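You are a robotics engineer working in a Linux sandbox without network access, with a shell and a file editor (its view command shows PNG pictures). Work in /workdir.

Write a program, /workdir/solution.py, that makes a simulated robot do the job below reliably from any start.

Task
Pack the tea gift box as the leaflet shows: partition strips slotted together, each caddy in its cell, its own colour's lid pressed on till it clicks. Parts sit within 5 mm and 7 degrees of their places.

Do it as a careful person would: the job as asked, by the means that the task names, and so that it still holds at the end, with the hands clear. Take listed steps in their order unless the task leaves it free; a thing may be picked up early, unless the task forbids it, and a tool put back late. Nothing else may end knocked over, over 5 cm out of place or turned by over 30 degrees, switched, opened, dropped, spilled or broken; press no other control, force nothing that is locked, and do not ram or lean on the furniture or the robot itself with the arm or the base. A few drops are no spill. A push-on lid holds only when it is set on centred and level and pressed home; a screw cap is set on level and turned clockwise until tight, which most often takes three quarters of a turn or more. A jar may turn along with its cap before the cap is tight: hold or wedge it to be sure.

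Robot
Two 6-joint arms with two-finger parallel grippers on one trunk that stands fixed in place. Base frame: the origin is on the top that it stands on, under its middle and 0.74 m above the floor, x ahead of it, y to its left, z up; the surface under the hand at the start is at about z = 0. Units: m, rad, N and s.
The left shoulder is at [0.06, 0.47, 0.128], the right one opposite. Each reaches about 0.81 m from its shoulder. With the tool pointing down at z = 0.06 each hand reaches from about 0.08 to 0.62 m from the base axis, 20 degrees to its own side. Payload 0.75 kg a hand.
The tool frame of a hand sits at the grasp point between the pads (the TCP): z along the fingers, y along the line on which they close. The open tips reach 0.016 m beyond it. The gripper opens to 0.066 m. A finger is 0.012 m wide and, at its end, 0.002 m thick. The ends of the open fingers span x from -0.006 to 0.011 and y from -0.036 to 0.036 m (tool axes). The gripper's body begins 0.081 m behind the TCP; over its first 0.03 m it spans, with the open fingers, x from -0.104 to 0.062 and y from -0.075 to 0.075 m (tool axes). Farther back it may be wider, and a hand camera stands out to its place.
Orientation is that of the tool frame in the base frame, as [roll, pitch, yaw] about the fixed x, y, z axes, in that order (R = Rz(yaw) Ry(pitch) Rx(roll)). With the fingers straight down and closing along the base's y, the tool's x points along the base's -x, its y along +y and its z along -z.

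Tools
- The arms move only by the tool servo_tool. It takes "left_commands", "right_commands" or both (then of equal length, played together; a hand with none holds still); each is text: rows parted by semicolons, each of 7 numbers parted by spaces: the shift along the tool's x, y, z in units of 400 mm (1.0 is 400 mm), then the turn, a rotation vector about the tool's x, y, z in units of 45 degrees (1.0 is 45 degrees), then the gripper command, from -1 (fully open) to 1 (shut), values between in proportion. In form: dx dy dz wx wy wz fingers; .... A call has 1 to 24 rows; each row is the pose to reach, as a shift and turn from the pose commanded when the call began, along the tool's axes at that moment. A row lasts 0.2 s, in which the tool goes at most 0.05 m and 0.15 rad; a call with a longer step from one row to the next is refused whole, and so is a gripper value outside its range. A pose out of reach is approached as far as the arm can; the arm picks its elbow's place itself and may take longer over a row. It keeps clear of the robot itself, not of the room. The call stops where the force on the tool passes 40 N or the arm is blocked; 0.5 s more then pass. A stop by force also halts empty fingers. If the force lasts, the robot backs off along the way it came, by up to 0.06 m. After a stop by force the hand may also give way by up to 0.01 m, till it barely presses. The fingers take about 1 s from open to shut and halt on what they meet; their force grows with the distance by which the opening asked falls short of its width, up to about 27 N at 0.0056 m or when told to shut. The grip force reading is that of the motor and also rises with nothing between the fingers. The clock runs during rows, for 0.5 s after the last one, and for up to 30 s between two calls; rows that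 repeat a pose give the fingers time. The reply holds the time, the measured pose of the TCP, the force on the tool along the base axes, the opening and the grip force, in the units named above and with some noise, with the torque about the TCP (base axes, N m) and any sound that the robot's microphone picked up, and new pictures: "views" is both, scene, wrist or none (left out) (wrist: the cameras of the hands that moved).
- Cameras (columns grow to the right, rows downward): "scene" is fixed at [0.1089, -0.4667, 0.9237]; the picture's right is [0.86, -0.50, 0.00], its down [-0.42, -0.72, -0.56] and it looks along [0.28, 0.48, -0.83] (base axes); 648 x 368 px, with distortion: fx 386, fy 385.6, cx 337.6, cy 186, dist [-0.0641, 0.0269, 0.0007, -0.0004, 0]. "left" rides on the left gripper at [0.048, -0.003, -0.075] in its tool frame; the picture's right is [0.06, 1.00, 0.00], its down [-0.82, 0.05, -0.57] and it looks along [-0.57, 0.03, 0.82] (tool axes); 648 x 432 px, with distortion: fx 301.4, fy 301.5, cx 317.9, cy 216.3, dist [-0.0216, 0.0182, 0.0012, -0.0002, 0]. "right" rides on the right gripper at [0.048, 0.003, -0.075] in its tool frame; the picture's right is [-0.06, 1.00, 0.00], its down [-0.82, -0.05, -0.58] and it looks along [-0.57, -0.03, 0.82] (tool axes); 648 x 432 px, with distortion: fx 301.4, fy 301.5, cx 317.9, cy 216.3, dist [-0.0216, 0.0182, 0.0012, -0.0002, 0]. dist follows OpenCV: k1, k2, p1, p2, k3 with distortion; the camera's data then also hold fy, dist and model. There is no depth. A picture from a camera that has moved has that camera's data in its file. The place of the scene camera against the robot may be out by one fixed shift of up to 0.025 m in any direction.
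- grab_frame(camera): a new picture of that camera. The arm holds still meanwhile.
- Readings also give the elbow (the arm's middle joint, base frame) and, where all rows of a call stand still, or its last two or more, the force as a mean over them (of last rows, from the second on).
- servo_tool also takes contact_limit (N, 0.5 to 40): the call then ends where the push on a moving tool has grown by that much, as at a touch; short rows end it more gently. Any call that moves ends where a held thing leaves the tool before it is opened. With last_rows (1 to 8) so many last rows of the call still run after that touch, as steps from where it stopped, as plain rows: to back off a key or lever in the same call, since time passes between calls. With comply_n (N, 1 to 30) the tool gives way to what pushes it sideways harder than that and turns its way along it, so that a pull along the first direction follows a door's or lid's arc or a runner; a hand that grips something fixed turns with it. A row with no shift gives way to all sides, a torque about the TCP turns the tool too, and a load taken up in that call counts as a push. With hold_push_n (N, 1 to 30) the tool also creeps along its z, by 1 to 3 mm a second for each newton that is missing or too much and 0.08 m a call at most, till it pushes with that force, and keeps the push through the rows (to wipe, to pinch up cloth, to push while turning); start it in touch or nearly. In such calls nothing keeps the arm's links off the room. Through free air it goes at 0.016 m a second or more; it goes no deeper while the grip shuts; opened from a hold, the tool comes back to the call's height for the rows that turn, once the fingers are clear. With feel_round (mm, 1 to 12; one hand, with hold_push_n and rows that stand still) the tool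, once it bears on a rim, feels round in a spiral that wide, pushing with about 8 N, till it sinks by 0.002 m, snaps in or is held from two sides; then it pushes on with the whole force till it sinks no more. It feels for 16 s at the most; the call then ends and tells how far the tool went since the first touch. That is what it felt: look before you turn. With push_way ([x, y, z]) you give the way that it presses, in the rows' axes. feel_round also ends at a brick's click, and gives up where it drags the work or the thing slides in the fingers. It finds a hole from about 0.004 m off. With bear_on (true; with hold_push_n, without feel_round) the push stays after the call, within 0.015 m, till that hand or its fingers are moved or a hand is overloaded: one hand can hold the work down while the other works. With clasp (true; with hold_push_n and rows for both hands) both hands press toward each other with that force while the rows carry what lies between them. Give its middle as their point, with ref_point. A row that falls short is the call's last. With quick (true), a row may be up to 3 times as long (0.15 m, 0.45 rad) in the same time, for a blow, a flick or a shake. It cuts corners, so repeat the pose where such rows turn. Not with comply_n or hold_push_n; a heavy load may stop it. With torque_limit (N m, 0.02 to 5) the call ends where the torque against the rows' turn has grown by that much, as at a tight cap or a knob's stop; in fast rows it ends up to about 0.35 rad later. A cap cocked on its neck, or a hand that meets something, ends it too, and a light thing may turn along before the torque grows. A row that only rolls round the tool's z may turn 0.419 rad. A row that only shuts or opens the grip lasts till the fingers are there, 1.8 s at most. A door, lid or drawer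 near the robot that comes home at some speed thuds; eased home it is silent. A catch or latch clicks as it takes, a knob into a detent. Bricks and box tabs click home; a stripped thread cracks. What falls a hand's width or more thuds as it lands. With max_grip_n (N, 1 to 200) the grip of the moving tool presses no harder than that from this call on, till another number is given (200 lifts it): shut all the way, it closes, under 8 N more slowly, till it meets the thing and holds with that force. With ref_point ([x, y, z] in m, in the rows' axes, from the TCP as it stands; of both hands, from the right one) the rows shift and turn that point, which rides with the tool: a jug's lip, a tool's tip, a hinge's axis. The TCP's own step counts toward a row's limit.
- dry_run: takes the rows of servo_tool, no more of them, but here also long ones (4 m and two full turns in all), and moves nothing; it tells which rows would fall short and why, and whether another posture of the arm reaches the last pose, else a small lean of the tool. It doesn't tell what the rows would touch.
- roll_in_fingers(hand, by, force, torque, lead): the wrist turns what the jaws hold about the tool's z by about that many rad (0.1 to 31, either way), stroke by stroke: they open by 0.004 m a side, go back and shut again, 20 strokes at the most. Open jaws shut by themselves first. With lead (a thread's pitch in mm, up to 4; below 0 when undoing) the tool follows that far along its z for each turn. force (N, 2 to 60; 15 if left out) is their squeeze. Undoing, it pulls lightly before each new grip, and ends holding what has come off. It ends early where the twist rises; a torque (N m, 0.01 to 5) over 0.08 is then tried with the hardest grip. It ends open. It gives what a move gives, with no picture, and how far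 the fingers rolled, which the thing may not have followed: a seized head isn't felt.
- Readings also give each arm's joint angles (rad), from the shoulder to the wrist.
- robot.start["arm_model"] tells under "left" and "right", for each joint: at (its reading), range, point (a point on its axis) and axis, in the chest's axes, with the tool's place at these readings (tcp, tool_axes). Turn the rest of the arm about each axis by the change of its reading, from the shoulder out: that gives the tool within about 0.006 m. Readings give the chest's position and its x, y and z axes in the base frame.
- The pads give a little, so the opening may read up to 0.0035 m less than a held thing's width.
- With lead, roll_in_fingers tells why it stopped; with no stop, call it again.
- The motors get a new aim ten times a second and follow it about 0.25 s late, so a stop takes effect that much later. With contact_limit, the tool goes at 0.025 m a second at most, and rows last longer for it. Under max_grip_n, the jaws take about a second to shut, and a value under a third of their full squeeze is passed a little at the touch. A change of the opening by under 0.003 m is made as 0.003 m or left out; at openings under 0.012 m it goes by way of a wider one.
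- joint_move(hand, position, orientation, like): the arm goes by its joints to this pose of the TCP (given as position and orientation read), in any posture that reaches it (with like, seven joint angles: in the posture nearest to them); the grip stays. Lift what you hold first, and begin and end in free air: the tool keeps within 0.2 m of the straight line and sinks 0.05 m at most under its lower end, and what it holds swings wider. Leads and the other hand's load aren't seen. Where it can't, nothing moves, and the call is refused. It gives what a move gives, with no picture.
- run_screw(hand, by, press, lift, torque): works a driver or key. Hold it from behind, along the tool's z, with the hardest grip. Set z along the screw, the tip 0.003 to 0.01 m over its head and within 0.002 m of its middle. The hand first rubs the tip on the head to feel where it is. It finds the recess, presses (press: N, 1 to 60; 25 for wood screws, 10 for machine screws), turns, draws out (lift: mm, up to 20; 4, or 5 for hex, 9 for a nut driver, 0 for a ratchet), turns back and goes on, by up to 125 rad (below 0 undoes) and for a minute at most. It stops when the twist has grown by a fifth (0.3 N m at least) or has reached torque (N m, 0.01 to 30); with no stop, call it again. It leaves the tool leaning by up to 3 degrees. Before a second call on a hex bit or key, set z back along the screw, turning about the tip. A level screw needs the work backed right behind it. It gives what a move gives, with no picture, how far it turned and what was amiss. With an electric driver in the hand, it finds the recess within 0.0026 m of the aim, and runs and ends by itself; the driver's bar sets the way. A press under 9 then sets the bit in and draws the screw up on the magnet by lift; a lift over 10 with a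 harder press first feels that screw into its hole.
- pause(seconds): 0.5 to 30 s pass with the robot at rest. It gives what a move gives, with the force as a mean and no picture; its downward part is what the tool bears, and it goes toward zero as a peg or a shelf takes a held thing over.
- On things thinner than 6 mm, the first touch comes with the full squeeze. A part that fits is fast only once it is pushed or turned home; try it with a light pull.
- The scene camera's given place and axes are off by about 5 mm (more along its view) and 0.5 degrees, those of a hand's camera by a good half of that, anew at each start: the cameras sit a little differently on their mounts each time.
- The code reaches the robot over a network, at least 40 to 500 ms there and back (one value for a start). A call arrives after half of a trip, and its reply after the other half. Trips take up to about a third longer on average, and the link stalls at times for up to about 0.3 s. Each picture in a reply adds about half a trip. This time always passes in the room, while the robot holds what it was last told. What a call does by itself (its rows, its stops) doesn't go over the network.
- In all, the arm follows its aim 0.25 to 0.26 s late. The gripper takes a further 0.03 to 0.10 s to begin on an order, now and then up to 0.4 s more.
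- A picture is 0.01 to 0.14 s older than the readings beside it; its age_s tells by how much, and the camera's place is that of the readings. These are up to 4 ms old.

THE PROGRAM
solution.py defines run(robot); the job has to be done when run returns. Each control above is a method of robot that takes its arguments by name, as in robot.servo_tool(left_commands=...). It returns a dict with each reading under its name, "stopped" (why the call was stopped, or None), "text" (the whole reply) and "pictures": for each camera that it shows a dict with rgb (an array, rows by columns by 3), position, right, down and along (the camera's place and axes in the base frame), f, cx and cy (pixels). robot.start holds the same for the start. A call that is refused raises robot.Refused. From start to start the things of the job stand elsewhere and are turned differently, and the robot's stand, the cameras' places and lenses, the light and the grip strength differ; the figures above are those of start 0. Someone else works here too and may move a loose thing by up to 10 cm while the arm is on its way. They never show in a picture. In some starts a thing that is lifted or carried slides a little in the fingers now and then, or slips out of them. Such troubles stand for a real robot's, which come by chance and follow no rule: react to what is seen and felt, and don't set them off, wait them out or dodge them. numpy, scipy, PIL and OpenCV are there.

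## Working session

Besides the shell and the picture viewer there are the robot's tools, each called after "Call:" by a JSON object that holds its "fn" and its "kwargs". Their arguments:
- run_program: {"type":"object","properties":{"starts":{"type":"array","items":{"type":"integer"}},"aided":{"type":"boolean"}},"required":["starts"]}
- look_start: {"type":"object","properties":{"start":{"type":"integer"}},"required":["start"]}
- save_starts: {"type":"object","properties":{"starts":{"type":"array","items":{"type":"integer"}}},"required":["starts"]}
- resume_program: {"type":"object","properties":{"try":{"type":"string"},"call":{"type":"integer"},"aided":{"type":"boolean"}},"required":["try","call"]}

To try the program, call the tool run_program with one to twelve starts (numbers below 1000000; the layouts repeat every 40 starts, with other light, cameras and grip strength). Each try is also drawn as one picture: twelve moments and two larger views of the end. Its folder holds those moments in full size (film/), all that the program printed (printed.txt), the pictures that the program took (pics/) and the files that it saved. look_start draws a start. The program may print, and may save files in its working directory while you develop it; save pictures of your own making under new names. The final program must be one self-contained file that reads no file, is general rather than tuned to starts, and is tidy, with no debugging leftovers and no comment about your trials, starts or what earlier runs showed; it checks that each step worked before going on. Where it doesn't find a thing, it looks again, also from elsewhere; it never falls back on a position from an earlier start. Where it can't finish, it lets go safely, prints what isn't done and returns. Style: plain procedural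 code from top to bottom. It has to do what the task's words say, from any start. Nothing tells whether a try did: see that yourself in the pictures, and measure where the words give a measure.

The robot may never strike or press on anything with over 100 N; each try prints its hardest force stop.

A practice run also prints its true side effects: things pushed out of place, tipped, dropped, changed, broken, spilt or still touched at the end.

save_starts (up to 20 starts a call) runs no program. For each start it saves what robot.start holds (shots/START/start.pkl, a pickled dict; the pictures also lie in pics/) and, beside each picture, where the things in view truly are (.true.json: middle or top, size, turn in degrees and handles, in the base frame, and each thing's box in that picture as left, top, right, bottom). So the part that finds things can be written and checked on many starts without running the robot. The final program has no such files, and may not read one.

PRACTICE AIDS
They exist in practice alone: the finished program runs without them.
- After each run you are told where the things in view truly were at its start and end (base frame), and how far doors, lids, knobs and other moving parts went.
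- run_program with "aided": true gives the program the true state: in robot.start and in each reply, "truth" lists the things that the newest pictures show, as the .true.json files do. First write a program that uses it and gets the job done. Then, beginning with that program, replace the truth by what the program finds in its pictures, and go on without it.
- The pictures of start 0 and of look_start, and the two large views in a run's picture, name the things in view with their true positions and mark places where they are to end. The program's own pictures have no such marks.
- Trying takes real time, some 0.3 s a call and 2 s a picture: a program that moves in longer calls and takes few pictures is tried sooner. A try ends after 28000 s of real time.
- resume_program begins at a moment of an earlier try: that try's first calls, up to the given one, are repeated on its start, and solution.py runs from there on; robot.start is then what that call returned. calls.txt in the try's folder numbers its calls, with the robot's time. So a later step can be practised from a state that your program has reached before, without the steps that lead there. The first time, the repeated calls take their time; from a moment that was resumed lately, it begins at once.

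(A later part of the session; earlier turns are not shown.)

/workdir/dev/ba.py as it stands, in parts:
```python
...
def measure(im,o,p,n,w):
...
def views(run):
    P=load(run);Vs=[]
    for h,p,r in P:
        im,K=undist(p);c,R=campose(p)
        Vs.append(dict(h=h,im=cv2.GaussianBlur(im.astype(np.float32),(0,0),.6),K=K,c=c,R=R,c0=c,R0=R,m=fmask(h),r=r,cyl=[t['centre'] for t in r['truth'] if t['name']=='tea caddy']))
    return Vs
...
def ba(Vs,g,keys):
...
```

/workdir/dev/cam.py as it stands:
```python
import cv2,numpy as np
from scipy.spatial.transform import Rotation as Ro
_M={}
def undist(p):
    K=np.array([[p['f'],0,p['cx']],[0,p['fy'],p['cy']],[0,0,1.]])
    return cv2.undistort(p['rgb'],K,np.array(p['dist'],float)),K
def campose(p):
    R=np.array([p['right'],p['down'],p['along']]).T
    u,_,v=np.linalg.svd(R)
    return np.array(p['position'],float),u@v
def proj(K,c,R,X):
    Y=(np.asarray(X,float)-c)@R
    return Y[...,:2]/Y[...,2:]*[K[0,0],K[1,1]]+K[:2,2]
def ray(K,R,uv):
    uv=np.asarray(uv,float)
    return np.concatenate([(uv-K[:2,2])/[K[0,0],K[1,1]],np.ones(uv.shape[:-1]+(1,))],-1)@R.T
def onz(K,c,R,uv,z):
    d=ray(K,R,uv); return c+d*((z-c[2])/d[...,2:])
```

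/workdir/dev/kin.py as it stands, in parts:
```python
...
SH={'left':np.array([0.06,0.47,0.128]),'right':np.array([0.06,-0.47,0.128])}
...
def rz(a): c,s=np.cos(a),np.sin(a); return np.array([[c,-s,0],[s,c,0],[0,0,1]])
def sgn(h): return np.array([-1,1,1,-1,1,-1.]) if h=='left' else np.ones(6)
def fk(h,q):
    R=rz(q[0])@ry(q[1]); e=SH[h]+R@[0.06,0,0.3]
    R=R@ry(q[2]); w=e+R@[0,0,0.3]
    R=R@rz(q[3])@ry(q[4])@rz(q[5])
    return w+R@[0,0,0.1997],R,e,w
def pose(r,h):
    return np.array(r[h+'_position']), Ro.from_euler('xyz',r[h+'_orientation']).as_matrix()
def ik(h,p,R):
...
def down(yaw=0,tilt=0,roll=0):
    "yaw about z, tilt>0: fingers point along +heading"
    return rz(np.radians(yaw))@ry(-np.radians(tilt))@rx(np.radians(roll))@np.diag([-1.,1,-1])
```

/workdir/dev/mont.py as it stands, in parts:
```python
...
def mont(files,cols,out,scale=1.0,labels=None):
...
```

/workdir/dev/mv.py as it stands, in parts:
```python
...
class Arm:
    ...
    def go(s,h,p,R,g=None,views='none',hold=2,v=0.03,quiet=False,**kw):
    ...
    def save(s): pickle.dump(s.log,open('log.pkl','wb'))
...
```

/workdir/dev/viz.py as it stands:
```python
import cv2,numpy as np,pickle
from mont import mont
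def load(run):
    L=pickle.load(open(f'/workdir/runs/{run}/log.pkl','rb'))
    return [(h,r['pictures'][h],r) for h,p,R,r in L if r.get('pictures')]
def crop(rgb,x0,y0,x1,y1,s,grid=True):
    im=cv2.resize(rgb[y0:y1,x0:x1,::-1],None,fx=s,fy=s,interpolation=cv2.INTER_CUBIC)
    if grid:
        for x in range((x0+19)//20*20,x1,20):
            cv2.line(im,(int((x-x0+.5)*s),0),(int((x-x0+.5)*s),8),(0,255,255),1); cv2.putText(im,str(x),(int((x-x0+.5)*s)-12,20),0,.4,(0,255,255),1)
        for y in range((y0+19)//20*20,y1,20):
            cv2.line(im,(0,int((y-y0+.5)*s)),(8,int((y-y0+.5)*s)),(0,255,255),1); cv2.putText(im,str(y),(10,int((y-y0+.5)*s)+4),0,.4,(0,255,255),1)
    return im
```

View /workdir/tmp/a.png

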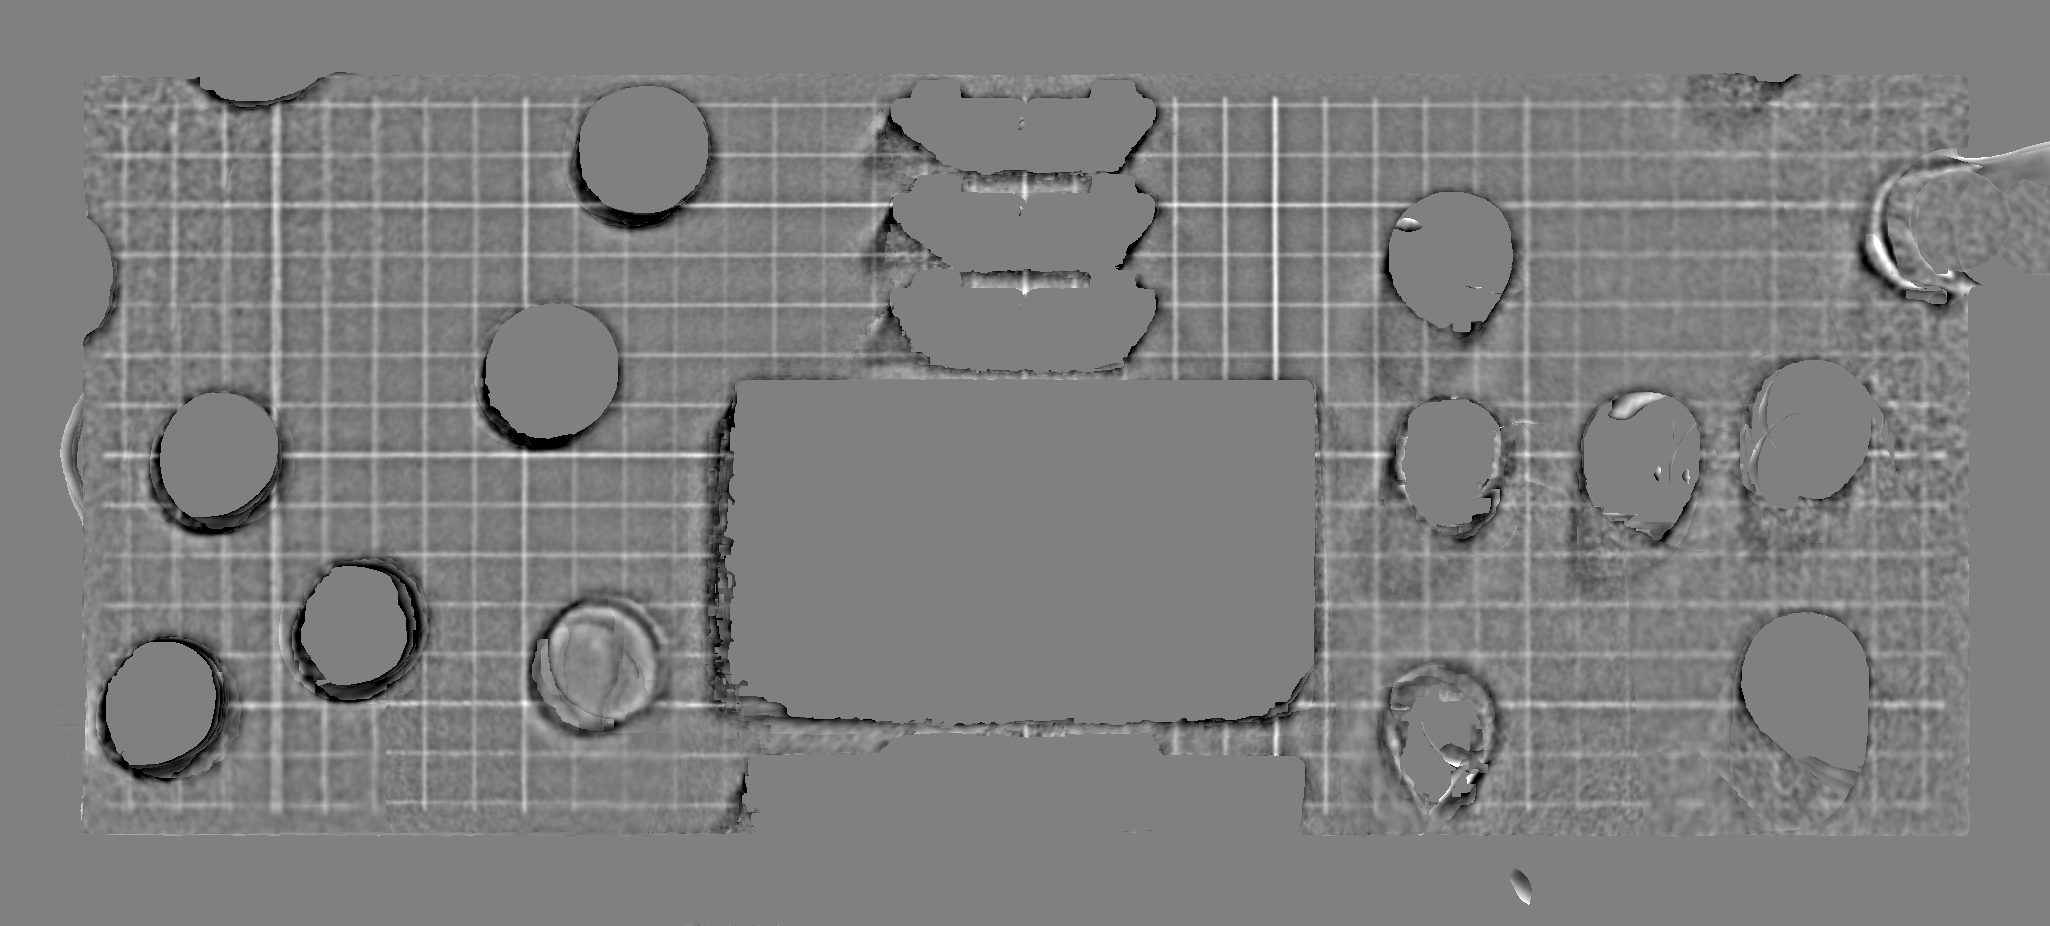

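```bash
cd /workdir/dev; sed -i 's/^G0=.*/G0=dict(cx=.400,cy=0,a=.0555,b=.1134,H=.0428,t=.0026,tb=.0026,zf=.013,lin=.0045,mx0=.217,mx1=.527,my0=-.38,my1=.38,lz=.0414)/' ba.py;  python3 ba.py | sed -n 7p; cat > errm.py <<'E'
from ba import *
from kin import *
np.set_printoptions(linewidth=200,suppress=True)
g,Ws=pickle.load(open('/workdir/tmp/ba.pkl','rb'));Vs=views('005_start10')
for h in SH:
    D=[]
    for V,w in zip(Vs,Ws):
        if V['h']!=h: continue
        p,R=pose(V['r'],h); q=np.array(V['r'][h+'_joint angles'])[[0,1,3,4,5,6]]*sgn(h)
        # true tool pose assuming nominal mount
        Rt=w['R']@V['R0'].T@R; pt=w['c']+w['R']@V['R0'].T@(p-V['c0'])
        D.append((q,p,R,pt,Rt))
        pf,Rf,_,_=fk(h,q)
        J=np.array([np.r_[fk(h,q+d)[0]-pf,Ro.from_matrix(fk(h,q+d)[1]@Rf.T).as_rotvec()]/1e-5 for d in np.eye(6)*1e-5]).T
        e=np.r_[pt-p,Ro.from_matrix(Rt@R.T).as_rotvec()]
        Rq=rz(q[0])
        print(h[0],q.round(2),'tcp(arm fr)',(Rq.T@e[:3]*1000).round(1),'rot(arm fr)',np.degrees(Rq.T@e[3:]).round(2),'dq',np.degrees(np.linalg.solve(J,e)).round(2))
    def model(x,q):
        pf,Rf,e,w=fk(h,q); rad=rz(q[0])[:,0]
        dq=x[:6].copy()
        dq[1]+=x[12]*((w-SH[h])@rad+.3*(e-SH[h])@rad); dq[2]+=x[13]*((w-e)@rad); dq[4]+=x[14]*(Rf[:,2]@rad)
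        p2,R2,_,_=fk(h,q+dq); return p2+R2@x[6:9]-pf+x[15:18],R2@Ro.from_rotvec(x[9:12]).as_matrix()@Rf.T
    def f(x):
        o=[]
        for q,p,R,pt,Rt in D:
            dp,dR=model(x,q);o.append(np.r_[(p+dp-pt)*1000,Ro.from_matrix(dR@R@Rt.T).as_rotvec()*200])
        return np.r_[np.ravel(o),x[6:9]*100,x[9:12]*100,x[15:]*1000]
    s=least_squares(f,np.zeros(18),loss='soft_l1');print(np.degrees(s.x[:6]).round(2),(s.x[6:9]*1000).round(1),np.degrees(s.x[9:12]).round(2),np.degrees(s.x[12:15]).round(2),s.x[15:]*1000);print(s.fun[:len(D)*6].reshape(-1,6).round(1))
E
python3 errm.py
```

```text
{'cx': 400.16, 'cy': 0.03, 'a': 55.55, 'b': 113.37, 'H': 42.69, 't': 2.73, 'tb': 2.64, 'zf': 13.07, 'lin': 4.54, 'mx0': 217.4, 'mx1': 526.6, 'my0': -380.09, 'my1': 379.64, 'lz': 41.34} 0.10836335472917938
l [-0.85  0.52  0.85 -0.07  1.83 -0.86] tcp(arm fr) [ 3.6 -1.2  1.4] rot(arm fr) [-0.08 -1.16  0.05] dq [-0.11 -0.05 -0.22 -0.08 -0.9  -0.12]
l [-0.96  0.57  0.91 -0.    1.66 -0.96] tcp(arm fr) [ 2.9 -1.5  1.7] rot(arm fr) [-0.   -1.47 -0.01] dq [-0.17 -0.58  0.68 -0.   -1.57 -0.15]
l [-1.05  0.57  1.06 -0.    1.53 -1.04] tcp(arm fr) [ 4.4 -1.8  1.3] rot(arm fr) [ 0.21 -1.34  0.04] dq [-0.29 -0.09 -0.12  0.21 -1.14 -0.34]
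l [-1.17  0.56  1.04  0.    1.54 -1.16] tcp(arm fr) [ 4.4 -1.7  1.8] rot(arm fr) [ 0.05 -1.34  0.02] dq [-0.21 -0.08 -0.19  0.05 -1.06 -0.24]
l [-1.26  0.52  1.15  0.    1.49 -1.25] tcp(arm fr) [ 4.7 -1.5  1.8] rot(arm fr) [ 0.05 -1.33 -0.  ] dq [-0.19 -0.02 -0.33  0.04 -0.97 -0.19]
l [-1.03  0.5   1.18  0.    1.48 -0.25] tcp(arm fr) [ 5.7 -3.1  2. ] rot(arm fr) [-0.06 -1.3   0.12] dq [-0.34  0.21 -0.74 -0.07 -0.76 -0.45]
l [-0.94  0.5   1.18  0.    1.21  0.02] tcp(arm fr) [ 5.  -3.8  3.8] rot(arm fr) [-0.12 -1.35  0.02] dq [-0.39  0.05 -0.57 -0.01 -0.83 -0.43]
l [-0.92  0.5   1.26 -0.02  0.87  0.05] tcp(arm fr) [ 3.6 -2.4  5.3] rot(arm fr) [-0.32 -1.44 -0.03] dq [-0.16 -0.27 -0.1  -0.29 -1.07 -0.07]
l [-0.88  0.55  1.06 -0.    1.53  0.69] tcp(arm fr) [ 4.7 -4.7  1.9] rot(arm fr) [-0.33 -1.21  0.07] dq [-0.4   0.1  -0.54 -0.33 -0.77 -0.46]
l [-0.86  0.55  1.08 -0.23  1.24  0.76] tcp(arm fr) [ 4.  -3.8  3.8] rot(arm fr) [-0.37 -1.28  0.28] dq [-0.32 -0.14 -0.22 -0.29 -1.03 -0.37]
l [-0.65  0.31  1.26 -0.01  1.58  0.92] tcp(arm fr) [ 3.3 -4.2  1.1] rot(arm fr) [-0.35 -1.14  0.11] dq [-0.38 -0.15  0.   -0.35 -1.   -0.47]
l [-0.51 -0.03  1.55 -0.    1.63  0.72] tcp(arm fr) [ 1.2 -5.7  2. ] rot(arm fr) [ 0.06 -1.66  0.05] dq [-0.97 -0.85  0.59  0.05 -1.41 -1.01]
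l [-0.84  0.61  0.7  -0.04  2.08 -0.16] tcp(arm fr) [ 3.8 -2.8 -0.3] rot(arm fr) [-0.14 -1.32  0.08] dq [-0.25 -0.16  0.12 -0.21 -1.29 -0.34]
l [-0.84  0.43  0.76 -0.15  2.18 -0.57] tcp(arm fr) [ 2.8 -2.1 -0.4] rot(arm fr) [-0.03 -1.36  0.15] dq [-0.23 -0.51  0.68  0.02 -1.57 -0.17]
l [-0.48  0.02  1.53 -0.18  1.91 -0.51] tcp(arm fr) [ 2.9 -1.4 -0.3] rot(arm fr) [ 0.01 -1.27  0.16] dq [-0.19 -0.26  0.12 -0.03 -1.17 -0.16]
l [-0.62  0.34  1.24 -0.21  1.84 -0.65] tcp(arm fr) [ 1.4 -1.9 -2.4] rot(arm fr) [ 0.5  -1.62  0.24] dq [-0.41 -0.88  1.44  0.44 -2.27 -0.18]
l [-0.88 -0.02  1.73 -0.27  1.66 -0.87] tcp(arm fr) [-11.8  11.6  -7.3] rot(arm fr) [-1.72 -3.62 -0.01] dq [ 2.82 -4.22  6.16 -0.93 -4.56  4.42]
l [-1.26 -0.05  1.79  0.    1.4  -1.25] tcp(arm fr) [ 5.9 -1.9  4.7] rot(arm fr) [-0.21 -0.78  0.19] dq [-0.19  0.43 -1.42 -0.22  0.2  -0.35]
l [-1.07  0.21  1.52  0.    1.4  -1.59] tcp(arm fr) [ 2.8 -1.5  2.2] rot(arm fr) [ 0.02 -1.15 -0.04] dq [-0.22 -0.29  0.    0.02 -0.86 -0.18]
l [-0.96  0.56  0.94 -0.    1.63 -0.97] tcp(arm fr) [ 3.3 -1.3  1.8] rot(arm fr) [-0.02 -1.42 -0.  ] dq [-0.13 -0.4   0.35 -0.02 -1.37 -0.13]
[-0.1  -0.36  0.58 -0.1  -0.85 -0.14] [-2.3  0.1  0.4] [ 0.03 -0.16 -0.  ] [ 0.38 -2.68 -0.08] [-2.36445604 -0.29762958 -0.4131847 ]
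[[ -0.4   0.   -0.1  -0.2  -0.6   0.1]
 [  0.4  -0.6   0.1   0.4   0.2   0.2]
 [  0.1   0.6   0.3  -0.3   0.6  -0. ]
 [  0.1   0.5  -0.    0.1   0.1   0. ]
 [ -0.1   0.7  -0.2   0.1   0.    0.2]
 [  0.    0.7  -0.3  -0.3  -0.1  -0.3]
 [  0.2   0.3  -0.3  -0.2   0.    0. ]
 [ -0.2  -1.3  -0.3   0.3  -0.3   0.2]
 [ -0.2   0.4  -0.2  -0.1  -0.6  -0.1]
 [ -0.5  -0.5  -0.1   0.3  -0.4  -0.2]
 [ -0.2  -0.3   0.7  -0.1  -0.7  -0.2]
 [  2.5   0.8  -0.2  -0.4   1.3  -0.1]
 [ -0.1   0.1   0.3   0.1  -0.2  -0.1]
 [  0.1  -0.2   0.3   0.1   0.2  -0.1]
 [ -0.1   0.    0.1  -0.2  -0.3   0.1]
 [  1.5  -0.8   2.4  -0.8   1.9  -0.1]
 [ -0.4 -19.9   7.4  10.2   0.3   1. ]
 [  0.1   2.1  -3.   -1.7  -1.5  -0.5]
 [  0.4   0.2  -0.4  -0.3  -0.3   0.3]
 [  0.   -0.4  -0.    0.3   0.1   0.1]]
r [0.84 0.52 0.83 0.07 1.84 0.85] tcp(arm fr) [-3.2 -6.9  4.6] rot(arm fr) [-0.65  1.8   2.99] dq [-0.47  1.44 -3.28 -0.8   3.87 -3.39]
r [0.96 0.57 0.91 0.   1.66 0.96] tcp(arm fr) [-4.9 -7.1  3.6] rot(arm fr) [-0.86  1.66  2.97] dq [-0.46  0.37 -1.32 -0.85  2.63 -3.51]
r [1.05 0.57 1.06 0.   1.53 1.04] tcp(arm fr) [-5.1 -7.2  3.7] rot(arm fr) [-0.85  1.75  3.08] dq [-0.45  0.19 -1.02 -0.93  2.58 -3.47]
r [1.17 0.57 1.03 0.   1.54 1.16] tcp(arm fr) [-5.7 -7.2  3.2] rot(arm fr) [-0.95  1.89  3.03] dq [-0.43  0.21 -0.96 -0.96  2.65 -3.43]
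r [1.26 0.52 1.14 0.   1.5  1.25] tcp(arm fr) [-6.1 -7.8  3.6] rot(arm fr) [-0.8   1.96  3.06] dq [-0.54  0.1  -0.82 -0.89  2.68 -3.52]
r [ 1.03  0.5   1.18 -0.    1.48  0.25] tcp(arm fr) [-2.1 -8.1  4.3] rot(arm fr) [-0.83  2.06  2.98] dq [-0.58  1.03 -2.51 -0.9   3.53 -3.48]
r [ 0.94  0.49  1.18  0.    1.22 -0.02] tcp(arm fr) [-1.7 -8.1  2.3] rot(arm fr) [-1.33  1.93  3.08] dq [-0.73  0.98 -2.38 -0.37  3.33 -3.89]
r [ 0.92  0.5   1.26  0.02  0.88 -0.05] tcp(arm fr) [-2.3 -7.2  0.4] rot(arm fr) [-2.09  1.78  3.  ] dq [-0.68  0.56 -1.62 -0.12  2.92 -4.11]
r [ 0.88  0.54  1.07  0.    1.53 -0.69] tcp(arm fr) [ 1.  -7.   3.9] rot(arm fr) [-0.55  2.02  3.06] dq [-0.58  1.95 -4.04 -0.54  4.13 -3.6 ]
r [ 0.86  0.55  1.1   0.24  1.24 -0.76] tcp(arm fr) [-0.2 -6.9  1.6] rot(arm fr) [-1.26  1.25  3.41] dq [-0.67  1.5  -3.25 -0.44  3.85 -3.35]
r [ 0.65  0.32  1.26  0.01  1.58 -0.92] tcp(arm fr) [ 2.5 -5.6  2.6] rot(arm fr) [-0.33  2.12  2.96] dq [-0.55  2.13 -3.68 -0.37  3.69 -3.48]
r [ 0.51 -0.03  1.54  0.    1.63 -0.71] tcp(arm fr) [ 4.7 -3.8  3.7] rot(arm fr) [-0.59  2.15  3.04] dq [-0.27  2.38 -3.5  -0.6   3.28 -3.33]
r [0.84 0.62 0.69 0.04 2.09 0.16] tcp(arm fr) [ 0.1 -7.6  5.5] rot(arm fr) [-0.01  1.92  2.75] dq [-0.58  3.02 -6.09 -0.86  5.11 -3.47]
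r [0.84 0.43 0.78 0.15 2.18 0.56] tcp(arm fr) [-1.2 -7.8  4.8] rot(arm fr) [-0.2   1.58  2.88] dq [-0.59  2.17 -4.3  -0.82  4.17 -3.3 ]
r [0.48 0.02 1.52 0.18 1.92 0.51] tcp(arm fr) [ 0.7 -6.7  5.3] rot(arm fr) [0.11 1.41 3.11] dq [-0.56  1.39 -2.4  -0.95  3.03 -3.4 ]
r [0.63 0.33 1.25 0.21 1.84 0.65] tcp(arm fr) [-0.8 -9.2  4.5] rot(arm fr) [0.19 1.3  3.31] dq [-0.83  1.24 -2.47 -0.82  3.35 -3.65]
r [ 0.88 -0.02  1.74  0.26  1.66  0.87] tcp(arm fr) [-3.7 -8.7  3.7] rot(arm fr) [-0.16  1.01  3.42] dq [-0.89  0.42 -1.09 -1.11  2.73 -3.66]
r [ 1.26 -0.06  1.81 -0.    1.4   1.26] tcp(arm fr) [-6.2 -8.   4.3] rot(arm fr) [-0.76  2.06  3.07] dq [-0.9   0.03 -0.86 -0.78  2.87 -3.85]
r [ 1.07  0.21  1.53 -0.    1.4   1.59] tcp(arm fr) [-5.7 -5.8  3.8] rot(arm fr) [-0.95  1.96  3.12] dq [-0.36  0.08 -0.87 -0.93  2.74 -3.33]
r [0.96 0.56 0.94 0.   1.64 0.96] tcp(arm fr) [-4.6 -6.9  4.2] rot(arm fr) [-0.87  1.79  2.96] dq [-0.44  0.54 -1.74 -0.86  2.99 -3.46]
[ 0.11  0.93 -0.97 -0.83  1.96 -2.92] [-0.8 -3.8 -5.2] [-0.13 -0.16  0.  ] [-0.85  1.92 -0.19] [3.67029266 0.98893703 0.29717852]
[[ 0.2 -0.8 -0.7  0.4 -0.4 -0.2]
 [ 0.2  0.   0.2 -0.4  0.3 -0.1]
 [ 0.1 -0.   0.3 -0.2  0.3 -0. ]
 [-0.  -0.2  0.7  0.3  0.2  0.1]
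 [-0.6  0.1  0.5  0.3 -0.1  0.1]
 [ 0.3 -0.2 -0.4  0.9  0.3  0.4]
 [-0.4 -0.  -0.2  0.2 -0.3 -0.1]
 [-0.1 -0.1 -0.1  0.2  0.  -0.2]
 [-0.4  0.5 -0.3  0.  -0.2  0. ]
 [-0.   0.4 -0.3 -0.1 -0.2 -0. ]
 [-0.4  0.5  1.  -0.5 -0.5  0.3]
 [-0.8 -2.3  0.1  0.1  0.1 -0.2]
 [ 0.  -0.3 -0.4  0.5 -0.1 -0.1]
 [ 0.7 -0.4 -0.2  0.4  0.1 -0.1]
 [ 0.3 -1.2 -0.2 -0.1  0.5 -0.1]
 [-0.7  0.5  0.  -0.5 -0.3 -0.3]
 [ 1.   0.8  0.7 -0.4  0.7  0. ]
 [-0.4  0.8 -0.1 -0.1 -0.4  0.3]
 [-0.2 -0.  -0.1 -0.1  0.   0.1]
 [ 0.2 -0.3 -0.4 -0.1  0.2  0. ]]
```

```bash
cd /workdir/dev; python3 -c "
from ba import *
Vs=views('005_start10')
out=[]
for h in ['left','right']:
    I=np.array([V['im'] for V in Vs if V['h']==h]); m=np.percentile(I,85,axis=0)
    out.append(crop((255*(m/255)**.6).astype(np.uint8),0,100,648,432,2))
mont(out,1,'/workdir/tmp/a.png')
"
```

```text
(no output)
```

View /workdir/tmp/a.png

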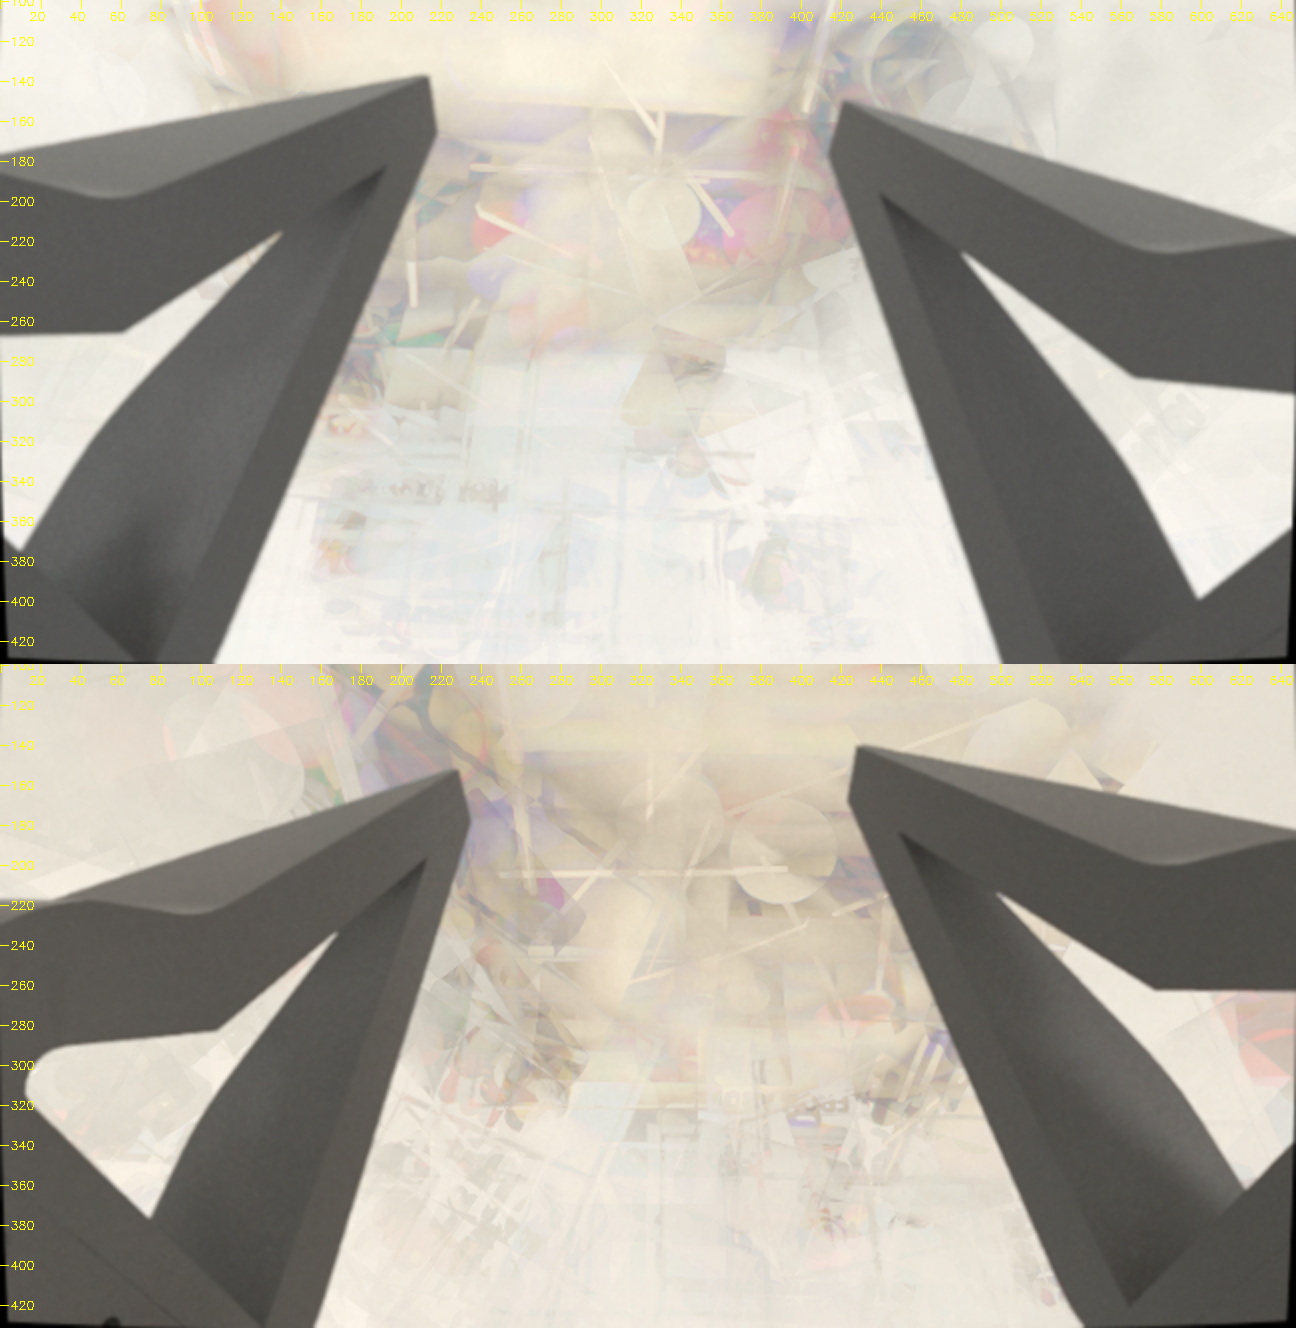

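```bash
cd /workdir/dev; cat > fing.py <<'E'
from ba import *
from kin import *
np.set_printoptions(linewidth=200,suppress=True)
Vs=views('005_start10')
M={}
for h in SH:
    cs=[];Rs=[]
    for V in Vs:
        if V['h']==h: p,R=pose(V['r'],h); cs.append(R.T@(V['c0']-p)); Rs.append(R.T@V['R0'])
    M[h]=(np.mean(cs,0),Ro.from_matrix(Rs).mean().as_matrix()); print(h,M[h][0],np.std(cs,0),M[h][1].round(4).tolist())
K=Vs[0]['K']
pts={'left':[[(214,137),(218,165),(106,432),(141,214),(61,266),(0,268),(193,181),(60,199),(78,432)],[(421,149),(414,177),(501,432),(480,225),(567,288),(648,297),(440,196),(575,226),(532,432)]],
'right':[[(229,152),(235,178),(157,432),(168,233),(108,283),(30,292),(213,196),(100,225),(132,432)],[(428,140),(423,168),(542,432),(498,213),(578,263),(648,263),(450,183),(575,200),(565,421)]]}
for h in SH:
    c,R=M[h]
    def bp(c):
        o=[]
        for s,P in zip((-1,1),pts[h]):
            d=ray(K,R,P); o.append(c+d*((s*.033-c[1])/d[:,1:2]))
        return o
    s=least_squares(lambda v:np.r_[(bp(c+v)[0]-bp(c+v)[1])[[0,1,3,4,6]][:,[0,2]].ravel()[[0,1,2,3,6,7,8,9]],v[[0,2]]],np.zeros(3));print(h,s.x*1000)
    for o in bp(c+s.x): print((o[:,[0,2]]*1000).round(1).tolist())
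E
python3 fing.py
```

```text
left [ 0.04769496 -0.00285595 -0.07474137] [0.00017494 0.00016897 0.00013007] [[0.0599, -0.8166, -0.5741], [0.9982, 0.0488, 0.0348], [-0.0004, -0.5751, 0.8181]]
right [ 0.04763767  0.00248945 -0.07454041] [0.00030813 0.00018173 0.00015929] [[-0.0595, -0.8164, -0.5744], [0.9982, -0.0489, -0.034], [-0.0003, -0.5754, 0.8179]]
left [0.         0.36137481 0.        ]
[[11.7, 17.1], [2.1, 17.1], [-10.2, -55.1], [14.3, -29.2], [19.0, -47.4], [24.2, -53.0], [7.8, -4.5], [26.2, -43.1], [-3.1, -57.6]]
[[11.6, 17.2], [1.8, 16.7], [-11.2, -53.4], [12.7, -25.1], [18.4, -47.0], [25.1, -54.1], [7.4, -5.0], [25.7, -42.8], [-3.2, -56.2]]
right [ 0.         -3.28411773  0.        ]
[[8.9, 20.7], [-0.8, 20.4], [-12.7, -52.8], [12.0, -27.1], [16.6, -44.5], [24.4, -52.8], [5.2, -1.6], [24.0, -40.4], [-5.1, -55.4]]
[[9.3, 20.4], [-1.1, 21.0], [-12.7, -54.2], [11.6, -25.1], [16.6, -44.5], [23.0, -51.1], [5.5, -1.7], [23.7, -39.6], [-5.3, -55.3]]
```

```bash
cd /workdir/dev; cat > fing2.py <<'E'
from ba import *
from kin import *
np.set_printoptions(linewidth=200,suppress=True)
D=[]
for s in range(40):
    d=pickle.load(open(f'/workdir/shots/{s}/start.pkl','rb'))
    for h in SH:
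        im,K=undist(d['pictures'][h]);c,R=campose(d['pictures'][h]);p,Rt=pose(d,h)
        D.append(dict(h=h,im=cv2.GaussianBlur(np.log(im.astype(np.float32)+20)*100,(0,0),.6),c0=Rt.T@(c-p),R0=Rt.T@R,w=d[h+'_gripper_width']))
M={h:(np.mean([d['c0'] for d in D if d['h']==h],0),Ro.from_matrix([d['R0'] for d in D if d['h']==h]).mean().as_matrix()) for h in SH}
print({h:(M[h][0].round(5).tolist(),M[h][1].round(5).tolist()) for h in SH}); print([d['w'] for d in D][:20])
P=np.array([[10.4,18.5],[0.4,18.5],[-11.7,-54],[12.5,-27],[17.6,-46]])/1000
SEG=[(0,1,[0,0,-1]),(1,2,[1,0,0]),(3,4,[1,0,0])]
def pts(P,w):
    X=[];T=[];I=[]
    for s in(-1,1):
        for (i,j,inw),u in zip(SEG,[np.linspace(.2,.8,12),np.linspace(.03,.85,30),np.linspace(.2,.85,8)]):
            A,B=np.array([P[i,0],s*w/2,P[i,1]]),np.array([P[j,0],s*w/2,P[j,1]])
            X+=list(A+u[:,None]*(B-A));T+=[B-A]*len(u);I+=[inw]*len(u)
    return np.array(X),np.array(T),np.array(I,float)
for it in range(3):
  for d in D:
    c,R=d.get('c',M[d['h']][0]),d.get('R',M[d['h']][1]);X,T,I=pts(P,d['w'])
    for w in ([25,15,8,4,3] if it==0 else [6,3]):
        p=proj(K,c,R,X);t=proj(K,c,R,X+T*1e-3)-p;t/=np.linalg.norm(t,axis=1)[:,None];n=t[:,::-1]*[1,-1];n*=np.sign(((proj(K,c,R,X+I*1e-4)-p)*n).sum(1))[:,None]
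        o=np.zeros((len(X),14));o[:,11:]=-LUM;dd,ok=measure(d['im'],o,p,n,w);q=p+n*dd[:,None]
        f=lambda v:np.r_[((proj(K,c+v[:3],Ro.from_rotvec(v[3:]).as_matrix()@R,X)-q)*n).sum(1)[ok],Ro.from_matrix(Ro.from_rotvec(v[3:]).as_matrix()@R@M[d['h']][1].T).as_rotvec()*60*w]
        s=least_squares(f,np.zeros(6),loss='cauchy',f_scale=w/6,x_scale=[.1]*3+[1]*3);c=c+s.x[:3];R=Ro.from_rotvec(s.x[3:]).as_matrix()@R
    d.update(c=c,R=R,obs=(q,n,ok),res=np.median(np.abs(s.fun)))
  dc=np.array([d['c']-M[d['h']][0] for d in D]);dr=np.array([Ro.from_matrix(d['R']@M[d['h']][1].T).as_rotvec() for d in D])
  print('mean',(dc.mean(0)*1000).round(2),'med',(np.median(dc,0)*1000).round(2),'sd',(dc.std(0)*1000).round(2),np.degrees(dr.mean(0)).round(2),np.degrees(dr.std(0)).round(2),np.sort([d['res'] for d in D])[[40,70,77,78,79]].round(2))
  mc,mr=dc.mean(0),dr.mean(0)
  for d in D: d['c']=d['c']-mc*[1,0,1]; d['R']=Ro.from_rotvec(-mr*[0,1,0]).as_matrix()@d['R']
  g=lambda v:np.concatenate([((proj(K,d['c'],d['R'],pts(P+v.reshape(-1,2),d['w'])[0])-d['obs'][0])*d['obs'][1]).sum(1)[d['obs'][2]] for d in D]+[v*1000])
  P=P+least_squares(g,np.zeros(10),loss='cauchy',f_scale=2,x_scale=1e-3).x.reshape(-1,2);print((P*1000).round(2).tolist())
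print((dc[20:22]*1000).round(2),np.degrees(dr[20:22]).round(2), np.abs(dc).max(0))
E
python3 fing2.py
```

```text
{'left': ([0.04761, -0.00286, -0.07451], [[0.05986, -0.81665, -0.57401], [0.99821, 0.04895, 0.03446], [-5e-05, -0.57505, 0.81812]]), 'right': ([0.04752, 0.00284, -0.07412], [[-0.06003, -0.81663, -0.57404], [0.9982, -0.04918, -0.03442], [-0.00012, -0.57507, 0.8181]])}
[0.0659, 0.0659, 0.0659, 0.0659, 0.066, 0.066, 0.0661, 0.0661, 0.066, 0.066, 0.066, 0.066, 0.0661, 0.0661, 0.0661, 0.0661, 0.066, 0.066, 0.066, 0.066]
mean [1.53 0.12 0.66] med [1.69 0.17 0.4 ] sd [1.85 1.67 2.92] [-0.09  0.3  -0.07] [0.41 0.41 0.61] [0.16 0.28 0.31 0.32 0.35]
[[8.32, 17.31], [-1.58, 17.44], [-13.24, -53.19], [10.74, -27.32], [15.72, -46.19]]
mean [-0.04  0.05  0.03] med [ 0.05  0.2  -0.24] sd [1.89 1.62 2.99] [-0.1   0.06 -0.11] [0.43 0.36 0.52] [0.1  0.16 0.25 0.25 0.31]
[[8.56, 17.16], [-1.6, 17.36], [-13.17, -52.54], [10.82, -27.64], [15.81, -46.51]]
mean [-0.01  0.05  0.01] med [ 0.09  0.23 -0.29] sd [1.88 1.62 2.99] [-0.1   0.01 -0.11] [0.43 0.38 0.51] [0.1  0.15 0.29 0.32 0.37]
[[8.78, 17.14], [-1.6, 17.35], [-13.1, -52.1], [10.87, -27.82], [15.85, -46.69]]
[[-2.49  0.85  0.2 ]
 [-0.36 -3.48 -3.54]] [[ 0.23 -0.31  0.04]
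 [ 0.07 -0.08 -0.04]] [0.00595669 0.00475605 0.00793188]
```

```bash
cd /workdir/dev; python3 -c "
from kin import *
import pickle
np.set_printoptions(linewidth=200,suppress=True,formatter={'float':'{:7.1f}'.format})
L=pickle.load(open('../runs/005_start10/log.pkl','rb'))
prev={}
for h,p,R,r in L:
    qc=ik(h,p,R); qm=ik(h,*pose(r,h))
    if h in prev and h=='right': print(h[0],'move',(qc-prev[h])*1000,' lag',(qc-qm)*1000)
    prev[h]=qc
"; cat > ../solution.py <<'E'
import sys; sys.path.insert(0,'/workdir/dev')
from mv import *
np.set_printoptions(linewidth=200,suppress=True,formatter={'float':'{:6.1f}'.format})
def run(robot):
    A=Arm(robot)
    h='right'
    A.go('left',[0.28,0.42,0.25],down(0))
    p0=np.array([0.38,-0.08,0.16]);R0=down(45,10)
    A.go(h,p0,R0,hold=4)
    q0=ik(h,p0,R0)
    for k in [1,2,3,4,5,6,7,8,7,6,5,4,3,2,1,0,-1,-2,-3,-4,-5,-6,-7,-8,-4,0,4,8,8,8,0,0,-8,-8,0]:
        q=q0+k*np.array([2,3,3,3,3,3])*1e-3
        p,R,_,_=fk(h,q)
        r=A.go(h,p,R,hold=1,quiet=True)
        qm=ik(h,*pose(r,h))
        print(k,r['time'],(qm-q0)*1000,(q-qm)*1000,r[h+'_contact_force'])
    A.save()
E
```

```text
r move [  619.9   961.7 -1083.5    67.4   179.3   635.5]  lag [    4.4     3.0     6.6    -0.9    -4.0     9.1]
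r move [  119.9    47.4    85.4   -67.4  -190.3   104.3]  lag [    1.4     0.3    17.9    -3.8   -12.8     4.7]
r move [   87.4   -22.2   137.8     0.0  -115.6    87.4]  lag [    0.2   -21.4     1.6    -3.3    -2.4     4.0]
r move [  114.2    19.6   -33.2     0.0    13.7   114.2]  lag [   -1.6    -4.0     2.5    -1.2    -0.8     2.0]
r move [   93.1   -73.4   123.3     0.0   -49.9    93.1]  lag [   -1.2   -25.6    15.0     1.6   -10.5     2.3]
r move [ -227.6   -16.4    27.0     0.0   -10.6 -1013.0]  lag [   -1.9   -17.5     1.6     4.7    -0.7    -2.1]
r move [  -93.5    17.3    -5.7     6.4  -273.3  -269.6]  lag [   -2.6     1.2    -4.2     7.8    -7.7    -8.4]
r move [  -15.4   -12.6    88.0    18.8  -336.8   -25.0]  lag [   -4.0   -11.3     4.9     0.4   -11.2    -0.5]
r move [  -40.8    60.1  -190.0   -25.2   653.1  -640.6]  lag [   -2.0     2.4     4.9    -4.4    -4.5    -2.0]
r move [  -25.7     3.9    33.6   240.8  -296.1   -77.7]  lag [   -3.2     1.9    11.4     0.6    -6.5    -4.5]
r move [ -200.6  -254.4   163.6  -240.8   349.4  -148.6]  lag [    3.4   -22.9     9.4    -6.6     1.5     5.2]
r move [ -141.6  -333.8   274.3     0.0    59.5   207.4]  lag [   -0.4   -14.8     8.8    -6.3     3.1     3.0]
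r move [  330.1   661.9  -851.4    42.8   448.3   869.8]  lag [    1.1     3.1     3.0     2.5     0.5     3.5]
r move [    0.7  -210.3    76.5   108.0   101.2   406.7]  lag [    1.3   -14.8    -2.3    -1.2     7.6     6.1]
r move [ -355.5  -399.7   753.7    20.1  -273.8   -47.2]  lag [    5.7   -12.8     7.4    -3.4    -8.6     8.4]
r move [  142.1   337.1  -295.8    39.9   -67.5   138.1]  lag [    1.8    14.2   -19.0    -2.4     4.2     5.4]
r move [  256.4  -374.9   508.0    58.3  -190.1   220.3]  lag [    7.5    -9.2     2.1     6.2    -0.2     9.9]
r move [  375.8   -36.7    69.2  -269.2  -255.6   383.6]  lag [    2.8    -1.1    -4.9     5.9     4.0    -1.8]
r move [ -191.2   289.8  -303.9     0.0    14.1   332.4]  lag [   -2.4    13.8   -22.9     4.2    17.7     7.9]
r move [ -107.8   344.9  -574.9     0.0   230.1  -631.4]  lag [    2.3    10.5   -14.5    -1.0     9.0    -1.3]
```

Call:
{"fn": "run_program", "kwargs": {"starts": [10]}}

```text
start 10: the program ran to its end; ended at 49 s after 37 calls; force stops 0; side effects: none; picture: runs/006_start10/film.png
truly, at the start (base frame, m): long partition strip middle [0.497, 0.0, 0.031], turned -90.0 degrees; short partition strip middle [0.234, 0.0, 0.031], turned -90.0 degrees; short partition strip middle [0.272, 0.0, 0.031], turned -90.0 degrees; short partition strip middle [0.31, 0.0, 0.031], turned -90.0 degrees; tea caddy middle [0.372, 0.246, 0.043], turned -102.0 degrees; tea caddy middle [0.292, 0.17, 0.043], turned -90.0 degrees; tea caddy middle [0.461, 0.311, 0.043], turned 10.0 degrees; tea caddy middle [0.478, 0.166, 0.043], turned -146.0 degrees; tea caddy middle [0.359, 0.313, 0.043], turned -77.0 degrees; tea caddy middle [0.372, 0.17, 0.043], turned -78.0 degrees; tea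 caddy middle [0.282, 0.357, 0.043], turned 5.0 degrees; tea caddy middle [0.192, 0.294, 0.035], turned 53.0 degrees; red caddy lid middle [0.338, -0.189, 0.016], turned 74.0 degrees; orange caddy lid middle [0.203, -0.306, 0.013], turned 89.0 degrees; yellow caddy lid middle [0.302, -0.392, 0.013], turned 62.0 degrees; green caddy lid middle [0.438, -0.265, 0.016], turned -71.0 degrees
truly, at the end (base frame, m): long partition strip middle [0.497, 0.0, 0.031], turned -90.0 degrees; short partition strip middle [0.234, 0.0, 0.031], turned -90.0 degrees; short partition strip middle [0.272, 0.0, 0.031], turned -90.0 degrees; short partition strip middle [0.31, 0.0, 0.031], turned -90.0 degrees; tea caddy middle [0.372, 0.246, 0.043], turned -102.0 degrees; tea caddy middle [0.292, 0.17, 0.043], turned -90.0 degrees; tea caddy middle [0.461, 0.311, 0.043], turned 10.0 degrees; tea caddy middle [0.478, 0.166, 0.043], turned -146.0 degrees; tea caddy middle [0.359, 0.313, 0.043], turned -77.0 degrees; tea caddy middle [0.372, 0.17, 0.043], turned -78.0 degrees; tea caddy middle [0.282, 0.357, 0.043], turned 5.0 degrees; tea caddy middle [0.192, 0.294, 0.035], turned 53.0 degrees; red caddy lid middle [0.338, -0.189, 0.016], turned 74.0 degrees; orange caddy lid middle [0.203, -0.306, 0.013], turned 89.0 degrees; yellow caddy lid middle [0.302, -0.392, 0.013], turned 62.0 degrees; white caddy lid middle [0.25, -0.152, 0.016], turned -16.0 degrees
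-3.0, -3.0, -4.6]
2 23.4 [   4.4   18.5    7.1   12.4   13.8    3.6] [  -0.4  -12.5   -1.1   -6.4   -7.8    2.4] [-0.4, -1.7, -2.9]
1 24.6 [   4.3   18.1    5.8    2.0    5.6    4.0] [  -2.3  -15.1   -2.8    1.0   -2.6   -1.0] [3.0, 4.2, -2.0]
0 25.9 [   3.6   16.6    2.9    2.0   -1.1    2.2] [  -3.6  -16.6   -2.9   -2.0    1.1   -2.2] [7.7, 10.3, -1.2]
-1 27.1 [  -0.2   16.2   -1.2    0.3   -2.4   -3.2] [  -1.8  -19.2   -1.8   -3.3   -0.6    0.2] [7.1, 9.7, -1.1]
-2 28.3 [  -1.5   12.8   -1.2   -2.2   -4.8   -3.8] [  -2.5  -18.8   -4.8   -3.8   -1.2   -2.2] [7.1, 10.3, -0.3]
-3 29.6 [  -6.4   11.7   -3.4   -1.7   -4.6   -8.9] [   0.4  -20.7   -5.6   -7.3   -4.4   -0.1] [4.3, 6.1, -3.4]
-4 30.8 [  -6.2    5.8   -4.2  -11.8  -13.0  -10.0] [  -1.8  -17.8   -7.8   -0.2    1.0   -2.0] [7.5, 9.2, -0.4]
-5 32.0 [  -6.7    4.3   -9.7  -12.4  -13.0  -10.4] [  -3.3  -19.3   -5.3   -2.6   -2.0   -4.6] [0.7, 2.2, -5.0]
-6 33.3 [ -11.1    3.7  -11.8  -13.8  -12.3  -14.4] [  -0.9  -21.7   -6.2   -4.2   -5.7   -3.6] [2.3, 3.6, -4.9]
-7 34.6 [ -11.8   -0.4  -13.7  -19.1  -16.0  -21.6] [  -2.2  -20.6   -7.3   -1.9   -5.0    0.6] [3.9, 5.2, -3.8]
-8 35.8 [ -14.0   -3.3  -14.8  -20.0  -21.0  -25.4] [  -2.0  -20.7   -9.2   -4.0   -3.0    1.4] [3.3, 4.6, -4.7]
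-4 37.0 [  -7.8   -4.0  -14.8  -18.6  -13.1  -10.1] [  -0.2   -8.0    2.8    6.6    1.1   -1.9] [0.7, -0.1, -2.8]
0 38.3 [  -0.6   -3.4  -10.4   -0.9    0.4   -4.8] [   0.6    3.4   10.4    0.9   -0.4    4.8] [0.6, 0.7, 1.8]
4 39.5 [   6.4    2.0    4.4   10.9   11.9   10.5] [   1.6   10.0    7.6    1.1    0.1    1.5] [-0.3, -0.5, 3.0]
8 40.7 [  13.9   15.1   21.4   23.8   22.5   19.5] [   2.1    8.9    2.6    0.2    1.5    4.5] [-2.5, -4.8, 0.7]
8 41.9 [  14.0   15.6   21.1   24.0   23.3   19.6] [   2.0    8.4    2.9    0.0    0.7    4.4] [-2.1, -2.6, 0.4]
8 43.2 [  14.0   15.2   22.4   24.0   22.3   19.6] [   2.0    8.8    1.6    0.0    1.7    4.4] [-2.7, -2.6, 0.2]
0 44.4 [   0.8   15.7   -0.7    6.3    9.0   -0.7] [  -0.8  -15.7    0.7   -6.3   -9.0    0.7] [2.6, 3.7, -2.1]
0 45.6 [   0.9   14.2    0.4    5.8    5.4   -0.5] [  -0.9  -14.2   -0.4   -5.8   -5.4    0.5] [4.3, 3.8, -2.4]
-8 46.8 [ -11.8   -1.7  -21.0  -24.3  -17.9  -19.3] [  -4.2  -22.3   -3.0    0.3   -6.1   -4.7] [2.8, 3.3, -4.8]
-8 48.0 [ -11.7   -1.8  -23.1  -24.4  -16.8  -19.2] [  -4.3  -22.2   -0.9    0.4   -7.2   -4.8] [2.1, 3.8, -4.1]
0 49.3 [  -0.6   -0.9  -14.0   -2.2    4.6   -2.4] [   0.6    0.9   14.0    2.2   -4.6    2.4] [0.8, 0.5, 1.7]
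```

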